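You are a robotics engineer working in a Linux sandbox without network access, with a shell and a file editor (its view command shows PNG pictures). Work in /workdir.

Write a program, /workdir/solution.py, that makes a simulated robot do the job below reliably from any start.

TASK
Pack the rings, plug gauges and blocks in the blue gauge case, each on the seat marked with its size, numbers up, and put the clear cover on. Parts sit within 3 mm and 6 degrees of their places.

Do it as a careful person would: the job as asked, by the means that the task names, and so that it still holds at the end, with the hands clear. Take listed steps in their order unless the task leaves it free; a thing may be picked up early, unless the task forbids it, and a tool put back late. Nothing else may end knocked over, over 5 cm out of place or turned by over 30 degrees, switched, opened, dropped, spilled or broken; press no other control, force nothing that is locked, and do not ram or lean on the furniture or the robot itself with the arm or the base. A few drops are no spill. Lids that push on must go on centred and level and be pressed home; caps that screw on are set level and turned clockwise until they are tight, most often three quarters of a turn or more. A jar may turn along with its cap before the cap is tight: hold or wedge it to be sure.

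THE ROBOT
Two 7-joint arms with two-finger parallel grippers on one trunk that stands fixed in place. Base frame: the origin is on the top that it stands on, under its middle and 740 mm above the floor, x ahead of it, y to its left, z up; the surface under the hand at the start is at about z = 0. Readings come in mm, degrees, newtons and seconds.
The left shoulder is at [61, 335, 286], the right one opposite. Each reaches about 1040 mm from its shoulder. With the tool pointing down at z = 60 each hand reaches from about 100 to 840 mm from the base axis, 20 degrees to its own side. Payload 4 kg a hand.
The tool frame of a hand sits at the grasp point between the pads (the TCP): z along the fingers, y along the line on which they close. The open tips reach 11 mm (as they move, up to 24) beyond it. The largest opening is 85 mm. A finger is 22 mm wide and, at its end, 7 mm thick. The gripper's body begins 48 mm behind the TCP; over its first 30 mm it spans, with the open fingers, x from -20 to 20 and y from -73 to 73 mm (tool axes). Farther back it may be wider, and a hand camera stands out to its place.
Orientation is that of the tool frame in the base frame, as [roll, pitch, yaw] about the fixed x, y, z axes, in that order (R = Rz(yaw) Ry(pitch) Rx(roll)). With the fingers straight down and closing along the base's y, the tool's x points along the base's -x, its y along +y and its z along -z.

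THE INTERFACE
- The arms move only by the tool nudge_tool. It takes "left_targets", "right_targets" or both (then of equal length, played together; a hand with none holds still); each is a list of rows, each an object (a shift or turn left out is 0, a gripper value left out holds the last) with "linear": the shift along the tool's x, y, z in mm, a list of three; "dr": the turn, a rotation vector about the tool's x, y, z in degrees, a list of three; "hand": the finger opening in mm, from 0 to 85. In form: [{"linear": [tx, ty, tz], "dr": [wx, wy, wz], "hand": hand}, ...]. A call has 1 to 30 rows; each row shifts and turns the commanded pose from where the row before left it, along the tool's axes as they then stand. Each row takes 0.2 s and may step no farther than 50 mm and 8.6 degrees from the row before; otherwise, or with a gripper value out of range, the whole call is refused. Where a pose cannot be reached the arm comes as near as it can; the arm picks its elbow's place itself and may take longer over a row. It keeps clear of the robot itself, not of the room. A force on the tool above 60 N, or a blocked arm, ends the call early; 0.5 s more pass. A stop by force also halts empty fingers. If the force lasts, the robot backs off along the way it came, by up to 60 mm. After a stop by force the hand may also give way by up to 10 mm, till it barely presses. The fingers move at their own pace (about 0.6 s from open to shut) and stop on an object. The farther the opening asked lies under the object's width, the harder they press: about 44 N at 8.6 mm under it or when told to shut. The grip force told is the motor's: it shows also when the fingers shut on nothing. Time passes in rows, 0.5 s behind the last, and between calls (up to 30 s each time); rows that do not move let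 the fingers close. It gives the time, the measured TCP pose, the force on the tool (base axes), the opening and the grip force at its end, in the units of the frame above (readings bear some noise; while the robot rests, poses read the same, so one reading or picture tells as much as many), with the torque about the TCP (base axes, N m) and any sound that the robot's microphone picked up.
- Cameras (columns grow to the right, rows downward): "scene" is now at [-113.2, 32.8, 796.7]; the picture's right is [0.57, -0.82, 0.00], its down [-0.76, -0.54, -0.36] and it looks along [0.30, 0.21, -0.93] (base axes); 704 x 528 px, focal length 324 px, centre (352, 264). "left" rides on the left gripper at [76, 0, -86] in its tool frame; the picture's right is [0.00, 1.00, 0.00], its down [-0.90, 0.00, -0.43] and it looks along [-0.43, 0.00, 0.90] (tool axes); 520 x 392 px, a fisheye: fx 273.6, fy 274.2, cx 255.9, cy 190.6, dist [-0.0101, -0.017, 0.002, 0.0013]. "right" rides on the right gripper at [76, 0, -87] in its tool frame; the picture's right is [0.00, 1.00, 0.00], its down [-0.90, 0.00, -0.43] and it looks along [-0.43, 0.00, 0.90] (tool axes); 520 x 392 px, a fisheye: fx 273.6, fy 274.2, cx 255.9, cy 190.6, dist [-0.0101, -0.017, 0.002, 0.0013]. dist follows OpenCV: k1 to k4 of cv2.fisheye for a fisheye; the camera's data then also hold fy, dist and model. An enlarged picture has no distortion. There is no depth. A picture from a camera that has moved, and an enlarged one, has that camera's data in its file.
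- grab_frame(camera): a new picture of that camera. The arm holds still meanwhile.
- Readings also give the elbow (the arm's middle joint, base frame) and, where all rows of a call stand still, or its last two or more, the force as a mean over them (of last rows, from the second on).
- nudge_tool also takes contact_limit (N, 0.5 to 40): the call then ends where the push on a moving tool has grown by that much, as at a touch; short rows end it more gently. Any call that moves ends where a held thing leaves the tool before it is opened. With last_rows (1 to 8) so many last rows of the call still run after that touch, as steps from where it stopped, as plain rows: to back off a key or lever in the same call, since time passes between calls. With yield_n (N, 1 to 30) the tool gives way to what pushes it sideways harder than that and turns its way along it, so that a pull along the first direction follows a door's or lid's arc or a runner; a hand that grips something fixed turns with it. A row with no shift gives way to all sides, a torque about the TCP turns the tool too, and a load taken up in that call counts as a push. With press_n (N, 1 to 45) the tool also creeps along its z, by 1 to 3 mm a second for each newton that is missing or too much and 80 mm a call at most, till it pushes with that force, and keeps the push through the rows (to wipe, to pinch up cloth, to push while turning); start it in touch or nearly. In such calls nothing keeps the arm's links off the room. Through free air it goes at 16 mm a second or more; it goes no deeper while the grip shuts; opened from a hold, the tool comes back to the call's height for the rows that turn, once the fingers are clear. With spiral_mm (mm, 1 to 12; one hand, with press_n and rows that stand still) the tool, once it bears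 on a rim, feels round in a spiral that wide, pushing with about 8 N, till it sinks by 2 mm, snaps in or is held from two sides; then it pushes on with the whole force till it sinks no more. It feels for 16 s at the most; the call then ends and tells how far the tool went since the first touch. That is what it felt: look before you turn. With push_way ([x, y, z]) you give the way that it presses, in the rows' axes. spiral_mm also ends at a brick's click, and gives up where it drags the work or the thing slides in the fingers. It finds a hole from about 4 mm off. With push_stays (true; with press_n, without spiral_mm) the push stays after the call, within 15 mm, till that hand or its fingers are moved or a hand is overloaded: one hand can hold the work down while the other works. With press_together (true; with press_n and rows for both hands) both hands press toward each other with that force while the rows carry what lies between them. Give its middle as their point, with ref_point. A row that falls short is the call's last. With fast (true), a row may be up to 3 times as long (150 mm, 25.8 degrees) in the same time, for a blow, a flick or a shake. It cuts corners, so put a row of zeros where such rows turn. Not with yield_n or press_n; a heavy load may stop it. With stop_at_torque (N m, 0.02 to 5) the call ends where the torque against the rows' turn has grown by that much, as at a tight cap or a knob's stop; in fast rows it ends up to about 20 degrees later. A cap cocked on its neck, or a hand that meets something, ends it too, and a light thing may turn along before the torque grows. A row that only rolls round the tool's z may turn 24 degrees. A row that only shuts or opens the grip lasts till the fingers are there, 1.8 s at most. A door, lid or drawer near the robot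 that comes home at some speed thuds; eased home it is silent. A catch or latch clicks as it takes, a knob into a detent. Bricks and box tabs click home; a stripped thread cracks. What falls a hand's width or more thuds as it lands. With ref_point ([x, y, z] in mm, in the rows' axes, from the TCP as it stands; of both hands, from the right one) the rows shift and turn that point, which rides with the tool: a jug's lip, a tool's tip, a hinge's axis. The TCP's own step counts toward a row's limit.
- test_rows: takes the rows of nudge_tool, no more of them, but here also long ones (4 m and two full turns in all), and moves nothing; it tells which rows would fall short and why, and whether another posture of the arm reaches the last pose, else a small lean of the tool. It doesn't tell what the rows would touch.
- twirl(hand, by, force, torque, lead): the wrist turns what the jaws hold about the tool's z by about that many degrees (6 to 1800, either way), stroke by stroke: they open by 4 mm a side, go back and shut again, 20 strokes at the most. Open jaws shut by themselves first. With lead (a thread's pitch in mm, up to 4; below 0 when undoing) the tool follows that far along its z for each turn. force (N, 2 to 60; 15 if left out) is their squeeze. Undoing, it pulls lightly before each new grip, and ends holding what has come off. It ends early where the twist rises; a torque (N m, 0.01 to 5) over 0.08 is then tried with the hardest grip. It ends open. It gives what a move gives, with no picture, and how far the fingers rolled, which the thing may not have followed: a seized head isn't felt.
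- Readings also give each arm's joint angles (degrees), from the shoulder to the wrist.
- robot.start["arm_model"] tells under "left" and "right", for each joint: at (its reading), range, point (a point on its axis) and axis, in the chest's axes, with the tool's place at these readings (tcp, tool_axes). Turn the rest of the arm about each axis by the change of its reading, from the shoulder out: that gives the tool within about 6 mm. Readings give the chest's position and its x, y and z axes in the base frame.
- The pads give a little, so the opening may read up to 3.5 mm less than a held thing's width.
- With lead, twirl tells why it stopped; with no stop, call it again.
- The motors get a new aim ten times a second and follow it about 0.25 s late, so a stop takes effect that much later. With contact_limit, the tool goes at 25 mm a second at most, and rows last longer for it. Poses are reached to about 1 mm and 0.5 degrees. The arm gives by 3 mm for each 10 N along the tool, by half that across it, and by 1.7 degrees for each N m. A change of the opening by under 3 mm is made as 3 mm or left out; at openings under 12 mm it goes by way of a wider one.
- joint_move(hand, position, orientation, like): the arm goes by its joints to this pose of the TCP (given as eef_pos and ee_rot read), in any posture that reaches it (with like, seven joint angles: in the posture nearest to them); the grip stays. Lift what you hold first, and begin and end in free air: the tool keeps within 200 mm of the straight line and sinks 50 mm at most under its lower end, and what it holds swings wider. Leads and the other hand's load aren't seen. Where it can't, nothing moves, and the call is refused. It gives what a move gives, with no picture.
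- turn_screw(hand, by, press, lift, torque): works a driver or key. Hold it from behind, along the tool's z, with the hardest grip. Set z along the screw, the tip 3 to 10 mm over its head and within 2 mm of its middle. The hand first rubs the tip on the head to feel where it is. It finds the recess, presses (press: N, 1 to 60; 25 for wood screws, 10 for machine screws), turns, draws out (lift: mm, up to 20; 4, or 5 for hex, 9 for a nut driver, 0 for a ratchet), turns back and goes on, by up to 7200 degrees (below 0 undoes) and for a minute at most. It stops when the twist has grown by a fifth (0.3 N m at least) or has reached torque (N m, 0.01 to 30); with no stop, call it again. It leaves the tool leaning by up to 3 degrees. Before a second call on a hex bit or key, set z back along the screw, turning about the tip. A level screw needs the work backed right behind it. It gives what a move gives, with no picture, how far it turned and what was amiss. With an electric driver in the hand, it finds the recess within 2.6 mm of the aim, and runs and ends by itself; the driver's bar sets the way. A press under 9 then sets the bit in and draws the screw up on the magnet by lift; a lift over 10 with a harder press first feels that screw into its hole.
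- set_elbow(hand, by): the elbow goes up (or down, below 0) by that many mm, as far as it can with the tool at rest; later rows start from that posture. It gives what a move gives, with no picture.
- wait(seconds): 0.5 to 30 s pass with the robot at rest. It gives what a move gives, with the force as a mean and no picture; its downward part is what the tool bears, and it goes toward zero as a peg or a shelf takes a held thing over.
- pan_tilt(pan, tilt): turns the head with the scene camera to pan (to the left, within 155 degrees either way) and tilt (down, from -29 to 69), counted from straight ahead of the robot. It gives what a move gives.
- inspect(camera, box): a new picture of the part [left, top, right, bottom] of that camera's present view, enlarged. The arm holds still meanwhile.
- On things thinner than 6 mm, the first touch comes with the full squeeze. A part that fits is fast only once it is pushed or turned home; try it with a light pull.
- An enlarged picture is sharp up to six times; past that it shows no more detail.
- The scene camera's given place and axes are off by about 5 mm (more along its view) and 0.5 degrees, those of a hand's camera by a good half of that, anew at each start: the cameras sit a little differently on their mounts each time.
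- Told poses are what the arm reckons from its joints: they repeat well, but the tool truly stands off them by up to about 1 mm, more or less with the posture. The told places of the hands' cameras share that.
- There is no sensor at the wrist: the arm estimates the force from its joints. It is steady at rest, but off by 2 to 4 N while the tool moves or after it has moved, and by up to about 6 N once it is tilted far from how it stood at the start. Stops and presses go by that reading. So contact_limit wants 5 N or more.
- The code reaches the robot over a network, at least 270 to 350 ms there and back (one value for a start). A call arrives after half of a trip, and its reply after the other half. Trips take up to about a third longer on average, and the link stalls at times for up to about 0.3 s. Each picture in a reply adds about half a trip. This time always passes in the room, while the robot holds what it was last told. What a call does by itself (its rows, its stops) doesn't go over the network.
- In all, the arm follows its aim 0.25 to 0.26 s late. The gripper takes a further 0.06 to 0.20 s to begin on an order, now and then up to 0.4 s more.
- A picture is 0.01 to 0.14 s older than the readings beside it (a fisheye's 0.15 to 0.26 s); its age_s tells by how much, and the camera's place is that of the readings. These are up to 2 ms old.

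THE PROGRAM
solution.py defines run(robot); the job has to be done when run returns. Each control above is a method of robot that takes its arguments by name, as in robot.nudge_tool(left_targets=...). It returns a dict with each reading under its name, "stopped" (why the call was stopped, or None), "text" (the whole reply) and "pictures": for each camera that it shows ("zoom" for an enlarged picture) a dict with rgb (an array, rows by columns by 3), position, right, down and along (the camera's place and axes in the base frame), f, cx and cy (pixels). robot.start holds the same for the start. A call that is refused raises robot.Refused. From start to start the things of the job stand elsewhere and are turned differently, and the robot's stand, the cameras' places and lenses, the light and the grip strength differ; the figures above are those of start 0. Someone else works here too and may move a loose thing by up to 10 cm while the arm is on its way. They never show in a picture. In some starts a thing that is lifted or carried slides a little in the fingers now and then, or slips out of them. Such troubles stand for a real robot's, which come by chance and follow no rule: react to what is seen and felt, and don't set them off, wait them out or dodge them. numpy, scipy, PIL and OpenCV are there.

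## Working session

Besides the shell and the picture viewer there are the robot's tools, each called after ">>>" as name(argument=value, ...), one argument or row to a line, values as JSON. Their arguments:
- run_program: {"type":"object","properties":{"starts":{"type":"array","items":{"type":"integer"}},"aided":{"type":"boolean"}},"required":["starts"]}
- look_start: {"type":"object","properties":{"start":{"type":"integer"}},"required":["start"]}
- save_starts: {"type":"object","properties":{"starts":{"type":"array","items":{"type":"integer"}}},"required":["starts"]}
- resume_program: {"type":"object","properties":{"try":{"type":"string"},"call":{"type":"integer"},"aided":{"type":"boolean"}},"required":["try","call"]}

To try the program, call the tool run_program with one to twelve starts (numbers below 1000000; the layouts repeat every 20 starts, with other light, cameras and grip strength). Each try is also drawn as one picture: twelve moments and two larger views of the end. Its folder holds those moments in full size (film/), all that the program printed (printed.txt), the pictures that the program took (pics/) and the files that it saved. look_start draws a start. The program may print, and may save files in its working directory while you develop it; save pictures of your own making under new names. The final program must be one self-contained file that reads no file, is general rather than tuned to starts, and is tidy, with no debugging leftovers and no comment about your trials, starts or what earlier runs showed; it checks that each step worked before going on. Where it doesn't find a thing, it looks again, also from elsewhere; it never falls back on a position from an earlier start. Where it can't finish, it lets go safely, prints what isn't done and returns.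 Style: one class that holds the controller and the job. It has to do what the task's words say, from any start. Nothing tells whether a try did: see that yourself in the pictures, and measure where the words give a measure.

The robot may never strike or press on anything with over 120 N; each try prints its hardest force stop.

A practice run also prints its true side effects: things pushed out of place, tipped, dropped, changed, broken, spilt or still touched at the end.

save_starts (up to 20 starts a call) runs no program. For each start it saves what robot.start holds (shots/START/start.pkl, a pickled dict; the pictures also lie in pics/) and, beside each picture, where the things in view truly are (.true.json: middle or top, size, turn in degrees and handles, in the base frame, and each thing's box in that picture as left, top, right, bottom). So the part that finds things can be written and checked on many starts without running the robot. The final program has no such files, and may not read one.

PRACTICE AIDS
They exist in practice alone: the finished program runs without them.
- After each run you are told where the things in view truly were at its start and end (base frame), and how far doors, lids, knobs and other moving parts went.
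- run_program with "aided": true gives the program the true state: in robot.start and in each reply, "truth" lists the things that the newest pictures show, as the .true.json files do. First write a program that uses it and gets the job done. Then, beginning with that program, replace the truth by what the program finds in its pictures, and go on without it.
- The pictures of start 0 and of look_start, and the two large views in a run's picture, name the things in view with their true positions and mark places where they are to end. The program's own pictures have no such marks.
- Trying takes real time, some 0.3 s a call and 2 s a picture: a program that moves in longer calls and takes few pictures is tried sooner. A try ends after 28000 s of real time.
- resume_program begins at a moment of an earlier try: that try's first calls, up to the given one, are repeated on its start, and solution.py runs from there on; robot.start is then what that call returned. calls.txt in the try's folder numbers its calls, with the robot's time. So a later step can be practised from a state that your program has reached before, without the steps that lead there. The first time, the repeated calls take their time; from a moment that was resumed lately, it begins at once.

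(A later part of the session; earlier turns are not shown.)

```bash
cd /workdir; cat src/p1_model.py src/p2_vision.py
```

```text
"""Pack a gauge set into its case and put the clear cover on.

The head camera gives a rough map of the table. Every grasp and insertion is then aimed with the
hand's own camera, by fitting the outlines of the known shapes to its pictures. A planner picks
the arm, the grip and the lean of the hand, so that the hand clears the robot and all other things.
Lengths are in mm, angles in degrees, poses are 4 x 4 matrices in the base frame.
"""
from functools import lru_cache
from types import SimpleNamespace as Record

import cv2
import numpy as np
from numpy.linalg import inv, norm
from scipy.ndimage import gaussian_filter1d, map_coordinates
from scipy.optimize import least_squares
from scipy.spatial.transform import Rotation

HANDS = ("left", "right")
SIDE = {"left": 1, "right": -1}
WORK_AREA = (-190, 740, 760)  # least x, greatest x, greatest |y|

# The gauge set. A thing's frame lies in the middle of its foot, with z toward its number.
PARTS = ("block", "plug", "ring")
FAMILIES = (("case",), ("stand", "block"), ("ring", "cover"), ("plug",))  # kinds that share a colour
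HEIGHT = {"plug": 62, "ring": 16, "block": 20, "stand": 22, "cover": 102}
RING_OUTSIDE = {20: 45, 25: 50, 30: 56}
BASE_TOP, INSERT_TOP, POST_TOP, LABEL_TOP = 16, 36, 48, 36.4
SEATS = {  # in the case's frame: where the part's foot comes to rest
    ("block", 40): (-55, 15, 29), ("block", 55): (45, 15, 29),
    ("plug", 12): (-78, 68, 20), ("plug", 14): (-26, 68, 20),
    ("plug", 17): (26, 68, 20), ("plug", 20): (78, 68, 20),
    ("ring", 20): (-74.1, -45, 36), ("ring", 25): (-5.3, -45, 36), ("ring", 30): (68.6, -45, 36),
}
LABELS = {  # in the case's frame: the centre of each seat's white marking, and its half length
    ("block", 40): (-54.9, -1.9, 7), ("block", 55): (44.6, -1.8, 7),
    ("plug", 12): (-79.0, 48.5, 12), ("plug", 14): (-26.8, 48.4, 12),
    ("plug", 17): (24.3, 48.6, 12), ("plug", 20): (77.3, 48.5, 12),
    ("ring", 20): (-74.6, -80.5, 13), ("ring", 25): (-5.8, -80.6, 13), ("ring", 30): (68.3, -80.6, 13),
}
TABLE_COLOUR = np.float32([143, 175, 154])  # the table's green where grey things look grey
GRIP_LINE = {  # the height that the pads' middle line passes, and the least height of the fingertips
    "plug": (46, 31), "ring": (16, 1.8), "block": (20, 8.8), "cover": (102, 79)}
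ENGAGEMENT = {"plug": 16, "ring": 12, "block": 7, "cover": 20}  # how far a thing sinks into its seat
STAND_OFF, CLOSE_BY = 150, 45  # the hand looks at a thing from these distances before it grips
HOVER = 80  # and from this height above a seat
PATCH_AREA = {"plug": (70, 1400), "ring": (500, 5000), "block": (250, 3000), "cover": (450, 4500),
              "stand": (3000, 22000), "case": (9000, 90000)}  # square mm, as a camera sees them
LEAST_SCORE = {"plug": 0.55, "ring": 0.65, "block": 0.78, "cover": 0.4, "stand": 0.82, "case": 0.6}
LEAST_MARKS = {"plug": 25, "ring": 62, "block": 62, "cover": 70, "stand": 55, "case": 62}
LOCKED = 1e-3  # the spread of a freedom that a fit must leave alone


# ---------------------------------------------------------------- poses and solids

def changed(record, **fields):
    return Record(**{**vars(record), **fields})


def among(record, records):
    return any(record is other for other in records)


def shift(x=0.0, y=0.0, z=0.0):
    pose = np.eye(4)
    pose[:3, 3] = x, y, z
    return pose


def screw(values):
    """The pose given by a shift and a rotation vector."""
    pose = shift(*values[:3])
    pose[:3, :3] = cv2.Rodrigues(np.radians(np.asarray(values[3:], float)))[0]
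    return pose


def turn(x=0.0, y=0.0, z=0.0):
    return screw([0, 0, 0, x, y, z])


def rotation_vector(pose):
    return Rotation.from_matrix(pose[..., :3, :3]).as_rotvec(degrees=True)


def apart(a, b):
    """The distance and the angle between two poses."""
    return norm(a[:3, 3] - b[:3, 3]), norm(rotation_vector(inv(a) @ b))


def steps_along(start, poses, distance, angle):
    """The way from start through the poses, in steps no longer than that distance and angle."""
    steps = []
    for goal in poses:
        way, spin = goal[:3, 3] - start[:3, 3], rotation_vector(inv(start) @ goal)
        count = int(max(norm(way) / distance, norm(spin) / angle)) + 1
        steps += [shift(*way * k / count) @ start @ turn(*spin * k / count) for k in range(1, count + 1)]
        start = goal
    return steps


def rows_of(start, poses, opening=None):
    moves = [inv(a) @ b for a, b in zip([start] + poses, poses)]
    grip = {} if opening is None else {"hand": float(opening)}
    return [{"linear": move[:3, 3].tolist(), "dr": rotation_vector(move).tolist(), **grip} for move in moves]


def apply(pose, points):
    return np.asarray(points, float) @ np.swapaxes(pose[..., :3, :3], -1, -2) + pose[..., None, :3, 3]


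def point_of(pose, x=0.0, y=0.0, z=0.0):
    return (pose @ [x, y, z, 1])[:3]


def unit(vectors):
    return vectors / (norm(vectors, axis=-1, keepdims=True) + 1e-12)


def heading(pose):
    return np.degrees(np.arctan2(pose[1, 0], pose[0, 0]))


def lean(pose):
    """The angle between a pose's z and straight up."""
    return np.degrees(np.arccos(np.clip(pose[..., 2, 2], -1, 1)))


def pointing_down(yaw, tilt):
    """A tool that points down, tilted about the line on which its fingers close."""
    return turn(z=yaw) @ turn(y=180 + tilt)


def box(x0, x1, y0, y1, z0, z1):
    low, high = np.array([x0, y0, z0], float), np.array([x1, y1, z1], float)
    return Record(pose=shift(*(low + high) / 2), half=abs(high - low) / 2, round=False)


def cylinder(radius, z0, z1, x=0, y=0):
    return Record(pose=shift(x, y, (z0 + z1) / 2), half=np.array([radius, radius, abs(z1 - z0) / 2]), round=True)


def rod(a, b, radius):
    a, b = np.asarray(a, float), np.asarray(b, float)
    pose = shift(*(a + b) / 2)
    pose[:3, :3] = Rotation.align_vectors([b - a], [[0, 0, 1]])[0].as_matrix()
    return Record(pose=pose, half=np.array([radius, radius, norm(b - a) / 2]), round=True)


def placed(pose, solids, grow=0.0):
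    return [Record(pose=pose @ s.pose, half=s.half + grow, round=s.round) for s in solids]


def circle(radius, z, count=36):
    angles = np.arange(count) * 2 * np.pi / count
    return np.c_[radius * np.cos(angles), radius * np.sin(angles), np.full(count, z)]


def rectangle(x, y, z):
    return np.array([[x, y, z], [-x, y, z], [-x, -y, z], [x, -y, z]], float)


def surface(solids):
    """Points spread over the solids' surfaces, closer together on the slim ones."""
    points = []
    for s in solids:
        spacing = np.clip(1.3 * s.half.min(), 8, 18)
        steps = [np.linspace(-h, h, int(np.ceil(2 * h / spacing)) + 1) for h in s.half]
        if s.round:
            local = np.vstack([circle(s.half[0], z, int(2 * np.pi * s.half[0] / spacing) + 3) for z in steps[2]])
        else:
            local = np.stack(np.meshgrid(*steps), -1).reshape(-1, 3)
            local = local[(abs(local) >= s.half - 1e-6).any(1)]
        points.append(apply(s.pose, local))
    return np.vstack(points)


def clearance(points, solids, most=60.0):
    """The distance of each point from the nearest solid: below 0 inside it, and no more than most."""
    flat = points.reshape(-1, 3)
    gaps = np.full(len(flat), most)
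    low, high = flat.min(0), flat.max(0)
    for s in solids:
        centre, span = s.pose[:3, 3], abs(s.pose[:3, :3]) @ s.half + most
        if (centre - span > high).any() or (centre + span < low).any():
            continue
        near = np.flatnonzero((abs(flat - centre) < span).all(1))
        local = abs((flat[near] - centre) @ s.pose[:3, :3])
        if s.round:
            local[:, 0], local[:, 1] = np.hypot(local[:, 0], local[:, 1]), -1e6
        local -= s.half
        gaps[near] = np.minimum(gaps[near], norm(np.maximum(local, 0), axis=1) + np.minimum(local.max(1), 0))
    return gaps.reshape(points.shape[:-1])


def hidden(eye, points, solids):
    """Which of the points have one of the solids between them and the eye."""
    result = np.zeros(len(points), bool)
    for s in solids:
        start = (eye - s.pose[:3, 3]) @ s.pose[:3, :3]
        way = (points - eye) @ s.pose[:3, :3] + 1e-9
        a, b = (-s.half - start) / way, (s.half - start) / way
        enter, leave = np.minimum(a, b).max(1), np.maximum(a, b).min(1)
        if s.round:
            square = (way[:, :2] ** 2).sum(1)
            middle = -(way[:, :2] @ start[:2]) / square
            spread = middle ** 2 - (start[:2] @ start[:2] - s.half[0] ** 2) / square
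            root = np.sqrt(np.maximum(spread, 0))
            enter, leave = np.maximum(enter, middle - root), np.minimum(leave, middle + root)
        result |= np.maximum(enter, 0) < np.minimum(leave, 1)
    return result


# ---------------------------------------------------------------- the shapes of the things

def in_work_area(points):
    return (points[:, 0] > WORK_AREA[0]) & (points[:, 0] < WORK_AREA[1]) & (abs(points[:, 1]) < WORK_AREA[2])


def grip_width(kind, size):
    return {"plug": max(17, size or 0), "ring": RING_OUTSIDE.get(size), "block": 20, "cover": 16}[kind]


@lru_cache(maxsize=None)
def solids_of(kind, size=None):
    if kind == "plug":
        return [cylinder((size or 17) / 2, 0, 26), cylinder(grip_width(kind, size) / 2, 26, 62)]
    if kind == "ring":
        return [cylinder(RING_OUTSIDE[size] / 2, 0, 16)]
    if kind == "block":
        return [box(-size / 2, size / 2, -10, 10, 0, 20)]
    if kind == "stand":
        return [box(-105, 105, -25, 25, 0, 22)]
    if kind == "cover":
        return [box(-114.5, 114.5, -94.5, 94.5, 0, 76), box(-35, 35, -8, 8, 76, 102)]
    posts = [cylinder(size / 2, 0, POST_TOP, x, y) for (part, size), (x, y, _) in SEATS.items() if part == "ring"]
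    return [box(-118, 118, -98, 98, 0, BASE_TOP), box(-109, 109, -89, 89, 0, INSERT_TOP)] + posts


@lru_cache(maxsize=None)
def outline_of(kind, size=None):
    """The corners of the convex piece of a thing that stands out in a picture by its colour."""
    if kind == "plug":
        radius = grip_width(kind, size) / 2
        return np.vstack([circle(radius - inset, z) for inset, z in ((1.5, 26), (0, 27.5), (0, 61.5), (0.5, 62))])
    if kind == "ring":
        radius = RING_OUTSIDE[size] / 2
        return np.vstack([circle(radius - inset, z) for inset, z in ((0.7, 0), (0, 0.7), (0, 15.3), (0.7, 16))])
    if kind == "block":
        return rectangle(size / 2 - 0.1, 9.9, 20)
    if kind == "stand":
        return rectangle(105, 25, 22)
    if kind == "cover":
        return np.vstack([rectangle(33, 6, 102), rectangle(35, 8, 99), rectangle(35, 8, 77)])
    return np.vstack([rectangle(109, 89, BASE_TOP), rectangle(109, 89, INSERT_TOP)])


def middle_of(thing):
    return apply(thing.pose, outline_of(thing.kind, thing.size)).mean(0)


def fingertip(opening):
    """How far the fingertips reach beyond the TCP."""
    return 56 * np.sqrt(1 - (opening / 112 - 0.108) ** 2) - 31.7


def finger_solids(opening):
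    tip, y = fingertip(opening), opening / 2
    solids = [box(-20, 20, -44, 44, -100, -48)]
    for s in (1, -1):
        solids += [box(-11, 11, s * y, s * (y + 7), tip - 38, tip),
                   box(-11, 11, s * (y + 7), s * (y + 14), tip - 38, tip - 6),
                   box(-15, 15, s * y, s * (y + 31), tip - 58, tip - 38),
                   box(-19, 19, s * 0.4 * y, s * (58 + 0.35 * y), -92, tip - 58)]
    return solids


@lru_cache(maxsize=None)
def finger_points(opening):
    return surface(finger_solids(opening))


WRIST = [cylinder(39, -190, -95), box(66, 101, -17, 17, -116, -82), box(35, 75, -8, 8, -126, -102),
         box(-54, -20, -18, 18, -121, -82), box(20, 82, -48, 48, -185, -138)]
TRUNK = [cylinder(51, 0, 48), cylinder(38, 48, 84), box(-118, 79, -28, 28, 82, 104),
         rod((0, 0, 100), (-185, 0, 860), 24), cylinder(48, 0, 340, 60, 330), cylinder(48, 0, 340, 60, -330)]
WRIST_POINTS = surface(WRIST)
TABLE = box(-400, 1200, -1200, 1200, -100, 0)


# ---------------------------------------------------------------- the arms' kinematics

def arm_of(start, hand):
    model, chest = start["arm_model"][hand], np.array(start["chest position"])
    tool = shift(*chest + model["tcp"])
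    tool[:3, :3] = Rotation.from_matrix(np.transpose(model["tool_axes"])).as_matrix()
    return Record(at=np.array(model["at"]), range=np.array(model["range"]), points=chest + model["point"],
                  axes=unit(np.array(model["axis"])), tool=tool)


def forward(arm, joints):
    """For rows of joint angles: the tool's poses, and the joints' points and axes."""
    angles = np.radians(joints - arm.at)
    chain = np.tile(np.eye(4), (len(joints), 1, 1))
    points, axes = np.empty((len(joints), 7, 3)), np.empty((len(joints), 7, 3))
    for j, (point, axis) in enumerate(zip(arm.points, arm.axes)):
        points[:, j], axes[:, j] = chain[:, :3, :3] @ point + chain[:, :3, 3], chain[:, :3, :3] @ axis
        cross = np.cross(np.eye(3), axis)
        step = np.tile(np.eye(4), (len(joints), 1, 1))
        sine, cosine = np.sin(angles[:, j, None, None]), np.cos(angles[:, j, None, None])
        step[:, :3, :3] += sine * cross + (1 - cosine) * (cross @ cross)
        step[:, :3, 3] = point - step[:, :3, :3] @ point
        chain = chain @ step
    return chain @ arm.tool, points, axes


def inverse(arm, tools, joints, rounds):
    """Joint angles near the given ones that reach the tool poses, and whether they do."""
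    for _ in range(rounds):
        now, points, axes = forward(arm, joints)
        twist = np.radians(rotation_vector(tools[:, :3, :3] @ now[:, :3, :3].transpose(0, 2, 1)))
        error = np.c_[(tools[:, :3, 3] - now[:, :3, 3]) / 300, twist]
        rates = np.concatenate([np.cross(axes, now[:, None, :3, 3] - points) / 300, axes], 2)
        step = rates @ np.linalg.solve(rates.transpose(0, 2, 1) @ rates + 2e-3 * np.eye(6), error[..., None])
        step = np.degrees(step[..., 0])
        joints = joints + step / np.maximum(1, abs(step).max(1, keepdims=True) / 25)
    return joints, norm(error, axis=1) < 0.01


def posture(arm, tools, swivel):
    """Elbow-up joint angles for the tool poses, with the elbow swung aside by about swivel."""
    wrist = apply(tools, [[0, 0, -310]])[:, 0] - arm.points[0]
    joints = np.tile([0.0, 25, swivel, 95, 0, 60, 0], (len(tools), 1))
    joints[:, 0] = arm.axes[0, 2] * np.degrees(np.arctan2(wrist[:, 1], wrist[:, 0])) + swivel
    now, _, axes = forward(arm, joints)
    joints[:, 6] = (rotation_vector(tools[:, :3, :3] @ now[:, :3, :3].transpose(0, 2, 1)) * axes[:, 6]).sum(1)
    joints, reached = inverse(arm, tools, joints, 12)
    return (joints + 180) % 360 - 180, reached


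def strain(arm, joints):
    """A cost for joints near their ends, a stretched elbow or a straight wrist; infinite past them."""
    room = np.minimum(joints - arm.range[:, 0], arm.range[:, 1] - joints)
    room[:, 3] = np.minimum(3 * (arm.range[3, 1] - joints[:, 3]), joints[:, 3] - 12)
    room[:, 5] = np.minimum(2 * room[:, 5], joints[:, 5])
    return np.where(room.min(1) < 7, np.inf, (np.maximum(0, 1 - room / 35) ** 2).sum(1) * 3)


def links(arm, joints):
    """Rods that stand for an arm from its shoulder to its hand."""
    (tool,), (points,), (axes,) = forward(arm, np.array([joints], float))
    return [rod(points[1] - 75 * axes[1], points[1] + 75 * axes[1], 52), rod(points[1], points[3], 75),
            rod(points[3], points[5], 55), rod(points[5], point_of(tool, z=-50), 45)]


# ---------------------------------------------------------------- pictures

def view_of(picture, mount, gain):
    """A picture with its camera's model, and with colours balanced on the table (or else by gain)."""
    rgb = picture["rgb"].astype(np.float32)
    some = rgb[::4, ::4].reshape(-1, 3)
    table = some[(some[:, 1] ** 2 > 1.2 * some[:, 0] * some[:, 2]) & (some.min(1) > 45) & (some.argmax(1) > 0)]
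    if len(table) > 0.08 * len(some):
        gain = TABLE_COLOUR / np.median(table, 0)
    pose = shift(*picture["position"])
    pose[:3, :3] = Rotation.from_matrix(np.c_[picture["right"], picture["down"], picture["along"]]).as_matrix()
    return Record(rgb=rgb * gain, gain=gain, told=pose, pose=pose @ mount, dist=picture.get("dist"),
                  focal=np.array([picture["f"], picture.get("fy", picture["f"])]),
                  centre=np.array([picture["cx"], picture["cy"]]) - 0.6, tones={}, fingers=[], screens=[])


def project(view, points):
    x, y, z = ((points - view.pose[:3, 3]) @ view.pose[:3, :3]).T
    if view.dist is None:
        scale = 1 / np.maximum(z, 1e-3)
    else:
        radius = np.hypot(x, y) + 1e-9
        angle = np.minimum(np.arctan2(radius, z), 1.4)
        scale = angle * np.polyval([*view.dist[::-1], 1], angle ** 2) / radius
    return np.c_[x * scale, y * scale] * view.focal + view.centre


def on_level(view, pixels, z):
    """The points at height z that the pixels show."""
    flat = (np.atleast_2d(pixels) - view.centre) / view.focal
    rays = np.c_[flat, np.ones(len(flat))]
    if view.dist is not None:
        angle = radius = norm(flat, axis=1) + 1e-9
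        for _ in range(4):
            angle = radius / np.polyval([*view.dist[::-1], 1], angle ** 2)
        rays = np.c_[flat * (np.sin(angle) / radius)[:, None], np.cos(angle)]
    rays = rays @ view.pose[:3, :3].T
    return view.pose[:3, 3] + rays * ((z - view.pose[2, 3]) / np.minimum(rays[:, 2], -1e-3))[:, None]


def in_frame(view, pixels, margin=3):
    inside = ((pixels > margin) & (pixels < np.array(view.rgb.shape[1::-1]) - 1 - margin)).all(1)
    if view.dist is not None:
        inside &= norm((pixels - view.centre) / view.focal, axis=1) < 0.97
    return inside


def pixel_size(view, point):
    return norm(point - view.pose[:3, 3]) / view.focal[0]


def sample(image, pixels):
    return map_coordinates(image, [pixels[..., 1], pixels[..., 0]], order=1, mode="nearest")


def tone(view, name):
    """A picture of one value in which a kind of thing is brighter than what lies round it."""
    if name not in view.tones:
        red, green, blue = cv2.split(view.rgb)
        image = {"red": lambda: red - green, "grey": lambda: red - 0.8 * green,
                 "blue": lambda: blue - green, "dark": lambda: 0.75 * red - np.maximum(green, blue),
                 "pale": lambda: np.minimum(red, blue), "print": lambda: np.minimum(red, green)}[name]()
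        view.tones[name] = cv2.GaussianBlur(image, (0, 0), 0.6)
    return view.tones[name]


def colour_mask(view, kind):
    red, green, blue = cv2.split(cv2.GaussianBlur(view.rgb, (0, 0), 0.7))
    brightest = np.maximum(np.maximum(red, green), blue)
    if kind == "table":
        return (red < 0.92 * green) & (red > 0.65 * green) & (blue < 0.95 * green)
    if kind == "plug":
        return (red > 1.4 * green) & (green < 1.25 * blue + 6) & (red > 45)
    if kind == "case":
        return (blue > 1.2 * green) & (blue > 1.5 * red)
    if kind in ("ring", "cover"):
        return (brightest < np.where(red > 0.89 * green, 112, 66)) & (blue < 1.25 * red + 4) & (red < 1.25 * blue + 4)
    return (red > 0.915 * green) & (red < 1.15 * green) & (abs(blue - green) < 0.13 * green) & (green > 85)


def patch(view, pose, half_x, half_y, step, name):
    """A tone on the pose's xy plane round its origin, and the plane's coordinates of those values."""
    x, y = np.meshgrid(np.arange(-half_x, half_x + 1e-6, step), np.arange(-half_y, half_y + 1e-6, step))
    pixels = project(view, apply(pose, np.c_[x.ravel(), y.ravel(), np.zeros(x.size)]))
    return sample(tone(view, name), pixels).reshape(x.shape), x, y


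def glyphs(view, pose, half_x, half_y, radius=np.inf):
    """White print round the pose's origin, brought to a standard size and turn; None if there is none."""
    values, x, y = patch(view, pose, half_x, half_y, half_x / 80, "print")
    within = np.hypot(x, y) < radius
    ground, peak = np.percentile(values[within], [30, 97])
    if peak - ground < 30:
        return None
    ink = np.clip((values - ground) / (peak - ground) - 0.25, 0, 0.6) * within
    spots = np.argwhere(ink > 0)[:, ::-1]
    weights = ink[ink > 0]
    spreads, axes = np.linalg.eigh(np.cov(spots.T, aweights=weights))
    along = axes[:, 1]
    u, v = np.meshgrid(np.linspace(-2.1, 2.1, 72), np.linspace(-2.3, 2.3, 28))
    grid = (np.average(spots, 0, weights) + u[..., None] * along * np.sqrt(spreads[1])
            + v[..., None] * [-along[1], along[0]] * np.sqrt(spreads[0]))
    text = cv2.GaussianBlur(sample(ink, grid), (0, 0), 1.2)
    return (text - text.mean()) / norm(text - text.mean())


# ---------------------------------------------------------------- fitting shapes to pictures
# A mark is a row: a point of the thing (3), a direction in the picture (2), how far along that
# direction the point was seen (1) and a weight (1), which is 0 if it was sought and not found.

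def seek(view, image, points, pixels, normals, reach, least, ridge=0.0):
    """Marks where the image falls off along the normals, or where it has a ridge of that half width."""
    wing = max(1.5, 2 * np.max(ridge))
    steps = np.arange(-np.ceil(reach + wing), np.ceil(reach + wing) + 0.1, 0.5)

    def line(offset):
        along = steps + np.reshape(offset, (-1, 1))
        return sample(image, pixels[:, None] + along[..., None] * normals[:, None])

    if np.any(ridge):
        strength = gaussian_filter1d(line(0) - np.maximum(line(-2 * ridge), line(2 * ridge)), 1.5, axis=1)
    else:
        strength = line(-1.2) - line(1.2)
    peaks = (strength >= np.roll(strength, 1, 1)) & (strength >= np.roll(strength, -1, 1)) & (abs(steps) <= reach)
    liking = np.where(peaks, np.minimum(strength, 4 * least) + 0.1 * strength, 0) * np.exp(-(steps / reach) ** 2)
    rows, best = np.arange(len(points)), liking.argmax(1).clip(1, len(steps) - 2)
    before, top, after = (strength[rows, best + k] for k in (-1, 0, 1))
    found = steps[best] + 0.25 * np.clip((after - before) / np.maximum(2 * top - before - after, 1e-6), -1, 1)
    return np.c_[points, normals, (pixels * normals).sum(1) + found, (top > least) & peaks[rows, best]]


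def in_sight(view, points, behind_too=False, grow=0.0, margin=3):
    """Which points the view shows; behind_too also leaves out those seen against the view's own fingers."""
    eye = view.pose[:3, 3]
    ends = eye + 2 * (points - eye) if behind_too else points
    fingers = placed(np.eye(4), view.fingers, grow)
    shown = in_frame(view, project(view, points), margin)
    return shown & ~hidden(eye, ends, fingers) & ~hidden(eye, points, view.screens)


def outline_marks(view, thing, pose, reach):
    """Marks along the silhouette of the thing's outline."""
    corners = outline_of(thing.kind, thing.size)
    rays = unit(apply(pose, corners) - view.pose[:3, 3])
    ahead = unit(rays.mean(0))
    right = unit(np.cross(view.pose[:3, 1], ahead))
    flat = rays @ np.c_[right, np.cross(ahead, right)] / np.maximum(rays @ ahead, 0.02)[:, None]
    order = cv2.convexHull(np.float32(flat * 1000), returnPoints=False).ravel()
    loop = corners[np.r_[order, order[0]]]
    length = np.r_[0, np.cumsum(norm(np.diff(loop, axis=0), axis=1))]
    stations = (np.arange(90) + 0.5) * length[-1] / 90
    points, onward = (np.stack([np.interp(stations + d, length, axis) for axis in loop.T], 1) for d in (0, 0.05))
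    shown = in_sight(view, apply(pose, points), behind_too=True, grow=1.5)
    if thing.kind == "plug":
        shown &= points[:, 2] > 31  # the shank mirrors the handle's lower end
    points, onward = points[shown], onward[shown]
    pixels = project(view, apply(pose, points))
    tangents = unit(project(view, apply(pose, onward)) - pixels)
    name, least = {"plug": ("red", 14), "ring": ("dark", 7), "cover": ("dark", 7), "case": ("blue", 12),
                   "stand": ("pale", 10), "block": ("grey", 4)}[thing.kind]
    return seek(view, tone(view, name), points, pixels, tangents[:, ::-1] * [1, -1], reach, least)


def rim_marks(view, pose, reach):
    """Marks along the pale band round the cover's foot."""
    corners = rectangle(112.9, 92.9, 4.5)
    shares = np.linspace(0.06, 0.94, 24)[:, None]
    points = np.vstack([a + shares * (b - a) for a, b in zip(corners, np.roll(corners, 1, 0))])
    ways = np.repeat(unit(np.roll(corners, 1, 0) - corners), len(shares), 0)
    shown = in_sight(view, apply(pose, points), grow=4)
    points, ways = points[shown], ways[shown]
    if not len(points):
        return np.zeros((0, 7))
    world = apply(pose, points)
    pixels = project(view, world)
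    normals = unit(project(view, apply(pose, points + ways)) - pixels)[:, ::-1] * [1, -1]
    half_width = np.maximum(1, 2.2 * view.focal[0] / norm(world - view.pose[:3, 3], axis=1))
    return seek(view, tone(view, "pale"), points, pixels, normals, reach, 4, half_width)


def label_marks(view, pose):
    """Two marks for the centre of each seat's marking that is wholly in sight."""
    marks = []
    for x, y, half in LABELS.values():
        label = pose @ shift(x, y, LABEL_TOP)
        border = np.vstack([rectangle(half + 1, 6, 0), rectangle(half / 2, 6, 0), rectangle(0, 6, 0)])
        if not in_sight(view, apply(label, border), grow=1.5).all() or pixel_size(view, point_of(label)) > 1.3:
            continue
        for _ in range(3):
            values, u, v = patch(view, label, half + 2.5, 7, 0.25, "print")
            ink = np.clip(values - np.percentile(values, 25) - 15, 0, None) + 1e-6
            label = label @ shift(np.average(u, weights=ink), np.average(v, weights=ink))
        spread = np.sqrt(np.average(u ** 2, weights=ink)) / half
        edge = np.r_[ink[0], ink[-1], ink[:, 0], ink[:, -1]].max() / ink.max()
        if ink.max() > 50 and edge < 0.25 and 0.44 < spread < 0.6:
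            column, row = project(view, point_of(label)[None])[0]
            marks += [[x, y, LABEL_TOP, 1, 0, column, 8], [x, y, LABEL_TOP, 0, 1, row, 8]]
    return np.reshape(marks, (-1, 7))


def marks_of(view, thing, pose, reach):
    marks = outline_marks(view, thing, pose, reach)
    if thing.kind == "cover":
        marks[:, 6] *= 0.1
        return np.vstack([marks, rim_marks(view, pose, reach)])
    if thing.kind == "case" and reach * pixel_size(view, pose[:3, 3]) < 3.5:
        return np.vstack([marks, label_marks(view, pose)])
    return marks


def misses(view, marks, pose):
    return (project(view, apply(pose, marks[:, :3])) * marks[:, 3:5]).sum(1) - marks[:, 5]


def fit(views, thing, spread, reach, axes=np.eye(4)):
    """The thing moved so that it matches the views, with the share of its marks that agree as its score.

    spread tells how far it may shift along and turn about the given axes, and reach how far off it may be."""
    middle = middle_of(thing)
    pivot = shift(*middle)
    pivot[:3, :3] = axes[:3, :3]
    start, prior, change = inv(pivot) @ thing.pose, 1 / np.square(spread), np.zeros(6)
    sizes = [pixel_size(view, middle) for view in views]

    def errors(values):
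        pose = pivot @ screw(values) @ start
        return np.concatenate([misses(view, m, pose) for view, m in zip(views, marks)])

    for share in (1, 0.6, 0.3, 0.15, 0):
        reaches = [max(2.5, share * reach / size) for size in sizes]
        marks = [marks_of(view, thing, pivot @ screw(change) @ start, r) for view, r in zip(views, reaches)]
        weights = np.concatenate([m[:, 6] for m in marks])
        soft = np.concatenate([np.full(len(m), r / 4) for m, r in zip(marks, reaches)])
        error = errors(change)
        rates = np.stack([(errors(change + 0.01 * step) - error) / 0.01 for step in np.eye(6)], 1)
        for _ in range(4):
            weighted = rates.T * weights / (1 + (error / soft) ** 2)
            step = np.linalg.solve(weighted @ rates + np.diag(prior), weighted @ error + prior * change)
            change, error = change - step, error - rates @ step
    slack = max(0.35, 0.006 * np.ptp(outline_of(thing.kind, thing.size)))
    tolerance = np.concatenate([np.full(len(m), max(0.8, slack / size)) for m, size in zip(marks, sizes)])
    agreeing = (weights > 0) / (1 + (error / tolerance) ** 4)
    return changed(thing, pose=pivot @ screw(change) @ start, marks=marks, seen=len(error),
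                   score=agreeing.sum() / max(len(error), 25))
```

```bash
cd /workdir; cat src/p3_find.py src/p4_plan.py
```

```text
# ---------------------------------------------------------------- finding things in a picture

def filled(view, pixels):
    """A mask of the convex hull of the pixels."""
    mask = np.zeros(view.rgb.shape[:2], np.uint8)
    return cv2.fillConvexPoly(mask, cv2.convexHull(np.int32(np.clip(pixels, -3000, 3000).round())), 1) > 0


def patches(mask, least):
    """The pixels of each connected patch of the mask that has more than so many."""
    mask = cv2.morphologyEx(np.uint8(mask), cv2.MORPH_OPEN, np.ones((2, 2)))
    _, labels, stats, _ = cv2.connectedComponentsWithStats(mask)
    return [np.argwhere(labels == k)[:, ::-1] for k in np.flatnonzero(stats[:, cv2.CC_STAT_AREA] > least) if k]


def open_ground(view):
    """A mask of the pixels that show the green table, or things on it, with no part of the robot in the way."""
    rows, columns = view.rgb.shape[:2]
    pixels = np.stack(np.meshgrid(np.arange(1.5, columns, 4), np.arange(1.5, rows, 4)), -1)
    points = on_level(view, pixels.reshape(-1, 2), 30)
    free = in_work_area(points) & in_frame(view, pixels.reshape(-1, 2), 0)
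    free[free] = ~hidden(view.pose[:3, 3], points[free], placed(np.eye(4), view.fingers, 2) + view.screens)
    free = cv2.resize(np.uint8(free.reshape(pixels.shape[:2])), (columns, rows), interpolation=cv2.INTER_NEAREST) > 0
    table = patches((colour_mask(view, "table") | colour_mask(view, "case")) & free, 0.01 * free.size)
    return free & filled(view, np.vstack(table)) if table else free & False


def silhouette(view, thing):
    return project(view, apply(thing.pose, outline_of(thing.kind, thing.size)))


def guesses(view, kind, pixels, level):
    """Things that, resting at that level, might show as this patch."""
    rise = {"plug": 44, "ring": 10, "block": 19, "stand": 21, "cover": 92, "case": 34}[kind]
    points = on_level(view, pixels[::1 + len(pixels) // 1500], level + rise)[:, :2]
    middle, (length, width), angle = cv2.minAreaRect(np.float32(points))
    if width > length:
        length, width, angle = width, length, angle + 90
    pose = shift(*middle, level) @ turn(z=angle)
    if kind == "plug":
        lying = shift(*on_level(view, pixels.mean(0), level + 9)[0]) @ turn(z=angle) @ turn(y=90) @ shift(z=-44)
        found = [(None, pose), (20, pose)] + ([(None, lying), (20, lying)] if length > 30 else [])
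    elif kind == "ring":
        found = [(size, pose) for size, outside in RING_OUTSIDE.items() if outside > width - 12]
    elif kind == "block":
        found = [(size, pose) for size in (40, 55)]
    elif kind == "case":
        found = [(None, pose @ turn(z=quarter)) for quarter in (0, 90)]
    else:
        spare = {"stand": 210, "cover": 70}[kind] - length
        found = [(None, pose @ shift(x=x)) for x in ((-spare / 2, spare / 2) if spare > 12 else (0,))]
    return [Record(kind=kind, size=size, pose=pose, packed=False, setbacks=0) for size, pose in found]


def settle(view, thing, reach):
    """The thing slid and turned on what it rests on, till it matches the view."""
    spins = thing.kind not in ("plug", "ring") or lean(thing.pose) > 45
    depth = LOCKED if thing.kind in PARTS else view.accuracy * norm(view.pose[:3, 3] - thing.pose[:3, 3])
    seen = fit([view], thing, [reach, reach, depth, LOCKED, LOCKED, 8 if spins else LOCKED], reach)
    seen.pose[2, 3] = thing.pose[2, 3]
    return seen


def explain(view, ground, kinds, pixels, platforms, seated):
    """The thing of one of these kinds that best accounts for the patch, or None.

    It rests on the table or on one of the platforms (flat solids), or it is one of the seated ones."""
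    middle, shape = pixels.mean(0), filled(view, pixels) & ground
    size = pixel_size(view, on_level(view, middle, 30)[0])
    tops = [(solid, solid.pose[2, 3] + solid.half[2]) for solid in platforms]
    raised = [top for solid, top in tops if clearance(on_level(view, middle, top + 10), [solid])[0] < 12]
    best, best_merit = None, 0.35
    for kind in kinds:
        if not PATCH_AREA[kind][0] < len(pixels) * size ** 2 < PATCH_AREA[kind][1]:
            continue
        levels = [0] + (raised if kind in PARTS else [])
        candidates = [guess for level in levels for guess in guesses(view, kind, pixels, level)]
        candidates += [t for t in seated if t.kind == kind and norm(silhouette(view, t).mean(0) - middle) * size < 15]
        for guess in candidates:
            thing = settle(view, guess, 9 if kind in PARTS else 16)
            drawn = filled(view, silhouette(view, thing)) & ground
            merit = thing.score * min(1, (drawn & shape).sum() / (drawn | shape).sum() + 0.25)
            if guess.packed:
                possible, merit = apart(thing.pose, guess.pose)[0] < 1.5 + 3 * size, merit + 0.15
            else:
                possible = kind not in PARTS or clearance(thing.pose[None, :3, 3] + [0, 0, 8], platforms + TRUNK)[0] > 0
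                merit -= 0.12 * (lean(thing.pose) > 45) + 0.05 * (thing.pose[2, 3] > 13)
            if possible and merit > best_merit and thing.score > LEAST_SCORE[kind] and thing.seen >= LEAST_MARKS[kind]:
                best, best_merit = thing, merit
    return best


def without(mask, view, things):
    """The mask less the things' outlines."""
    for thing in things:
        if in_frame(view, project(view, middle_of(thing)[None]), -60)[0]:
            mask = mask & (cv2.dilate(np.uint8(filled(view, silhouette(view, thing))), np.ones((7, 7))) == 0)
    return mask


def sightings(view, families, platforms, known, seated):
    """The things that the view shows, but for the known ones; a family is some kinds of one colour."""
    ground, found = open_ground(view), []
    for kinds in families:
        mask = without(colour_mask(view, kinds[0]) & ground, view, [t for t in known if t.kind in kinds])
        found += [explain(view, ground, kinds, pixels, platforms, seated) for pixels in patches(mask, 12)]
    return [thing for thing in found if thing]


def is_gone(view, thing, others):
    """Whether the view shows the thing's place, and nothing of its colour there but the others."""
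    corners = apply(thing.pose, outline_of(thing.kind, thing.size))
    size = pixel_size(view, corners.mean(0))
    if size > 2 or in_sight(view, corners, grow=3).mean() < 0.9:
        return False
    shape = filled(view, project(view, corners))
    around = cv2.distanceTransform(np.uint8(~shape), cv2.DIST_L2, 3) <= thing.doubt / size
    return without(colour_mask(view, thing.kind) & around, view, others).sum() < 0.15 * shape.sum()


def right_way_round(view, case):
    """The case, or the case turned by half a turn: whichever has bright posts where its posts belong."""
    posts = [(x, y, POST_TOP) for (kind, _), (x, y, _) in SEATS.items() if kind == "ring"]
    poses = [case.pose, case.pose @ turn(z=180)]
    return changed(case, pose=max(poses, key=lambda p: sample(tone(view, "print"), project(view, apply(p, posts))).sum()))


def camera_mount(views, cases):
    """How a hand's camera truly sits, and the case's pose, from the case as fitted to several views."""
    start = shift(*np.mean([case.pose[:2, 3] for case in cases], 0)) @ turn(z=heading(cases[0].pose))
    marks = [case.marks[0][case.marks[0][:, 6] > 1] for case in cases]
    spread = np.r_[5, 5, 8, 0.5, 0.5, 0.5, 20, 20, 5, np.full(3 * len(views), 0.35)]

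    def solution(values):
        return screw(values[:6]), shift(*values[6:8]) @ start @ turn(z=values[8])

    def errors(values):
        mount, pose = solution(values)
        offsets = values[9:].reshape(-1, 3)
        return np.concatenate([misses(changed(view, pose=shift(*offset) @ view.told @ mount), m, pose) / 0.25
                               for view, offset, m in zip(views, offsets, marks)] + [values / spread])

    return solution(least_squares(errors, np.zeros(len(spread)), loss="soft_l1", f_scale=2).x)


# ---------------------------------------------------------------- grips and what they cost

def shapes(things, margin=1.0):
    """The solids of the things, widened by that share of the doubt about their places."""
    return [s for t in things for s in placed(t.pose, solids_of(t.kind, t.size), margin * t.doubt * np.array([1, 1, 0]))]


def likenesses(kind, pose):
    """The poses in which a thing of that kind is the same as in this one."""
    round_thing = kind in ("plug", "ring") and lean(pose) < 45
    return np.array([pose @ turn(z=angle) for angle in range(0, 360, 15 if round_thing else 180)])


def grips(thing):
    """Ways to hold the thing, the plainest first: each has the tool's pose in the thing's frame."""
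    line, floor = GRIP_LINE[thing.kind]
    found = []
    for tilt in (0, 15, -15, 30, -30, 45, -45, 60, -60):
        for yaw in (0, 90) if thing.kind == "block" else (0,):
            width = thing.size if yaw else grip_width(thing.kind, thing.size)
            sine, cosine = abs(np.sin(np.radians(tilt))), np.cos(np.radians(tilt))
            depth = min(23, (line - floor - 11 * sine) / cosine)
            tips = shift(z=line) @ pointing_down(yaw, tilt) @ shift(z=depth)
            poses = np.array([pose for pose in likenesses(thing.kind, thing.pose) if lean(pose @ tips) > 117])
            if not len(poses):
                continue
            lowest = apply(poses[0] @ tips, rectangle(11, width / 2 + 7, 0))[:, 2].min()
            ground = min(apply(thing.pose, surface(solids_of(thing.kind, thing.size)))[:, 2].min(), thing.pose[2, 3])
            back = max(0, ground + 1.5 - lowest) / -(poses[0] @ tips)[2, 2]
            steepest = max(abs(tilt), 180 - lean(poses[0] @ tips))
            found.append(Record(pose=tips @ shift(z=-fingertip(width) - back), width=width, poses=poses,
                                cost=(steepest / 32) ** 2 + steepest / 50 + 0.4 * bool(yaw)))
    return sorted(found, key=lambda grip: grip.cost)


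def crowding(gaps, least, ample):
    """A cost that grows as the gaps shrink from ample to least, and is infinite below that."""
    return np.where(gaps < least, np.inf, 3 * np.clip((ample - gaps) / (ample - least), 0, 1) ** 2)


def hand_cost(tools, opening, obstacles, ground):
    """For each way (a row of tool poses), how close the hand comes to things; its tips may skim the ground."""
    fingers = apply(tools, finger_points(round(opening)))
    gaps = np.minimum(clearance(fingers, obstacles, 15).min((1, 2)),
                      clearance(apply(tools, WRIST_POINTS), obstacles + ground, 21).min((1, 2)) - 6)
    return np.where(clearance(fingers, ground, 5).min((1, 2)) > 0.5, crowding(gaps, 2.5, 14), np.inf)


def arm_cost(arm, tools, obstacles):
    """For each way, the cost of the arm's best posture from its first pose to its last, and the last joint angles."""
    swivels = (0, 50, -50)
    first, reached = (np.concatenate(parts) for parts in zip(*(posture(arm, tools[:, 0], s) for s in swivels)))
    last, reached_last = inverse(arm, np.tile(tools[:, -1], (len(swivels), 1, 1)), first, 5)
    cost = np.where(reached & reached_last, np.maximum(strain(arm, first), strain(arm, last)), np.inf)
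    for joints in (first, last):
        _, points, _ = forward(arm, joints)
        shares = np.linspace(0, 1, 7)[:, None]
        bones = np.concatenate([points[:, a, None] + shares * (points[:, b] - points[:, a])[:, None]
                                for a, b in ((2, 3), (3, 5), (5, 6))], 1)
        cost = cost + 0.5 * crowding(clearance(bones, obstacles, 90).min(1) - 46, 6, 40)
    cost = (cost + abs(first[:, 2]) / 60).reshape(len(swivels), -1)
    best = cost.argmin(0), np.arange(len(tools))
    return cost[best], last.reshape(len(swivels), -1, 7)[best]
```

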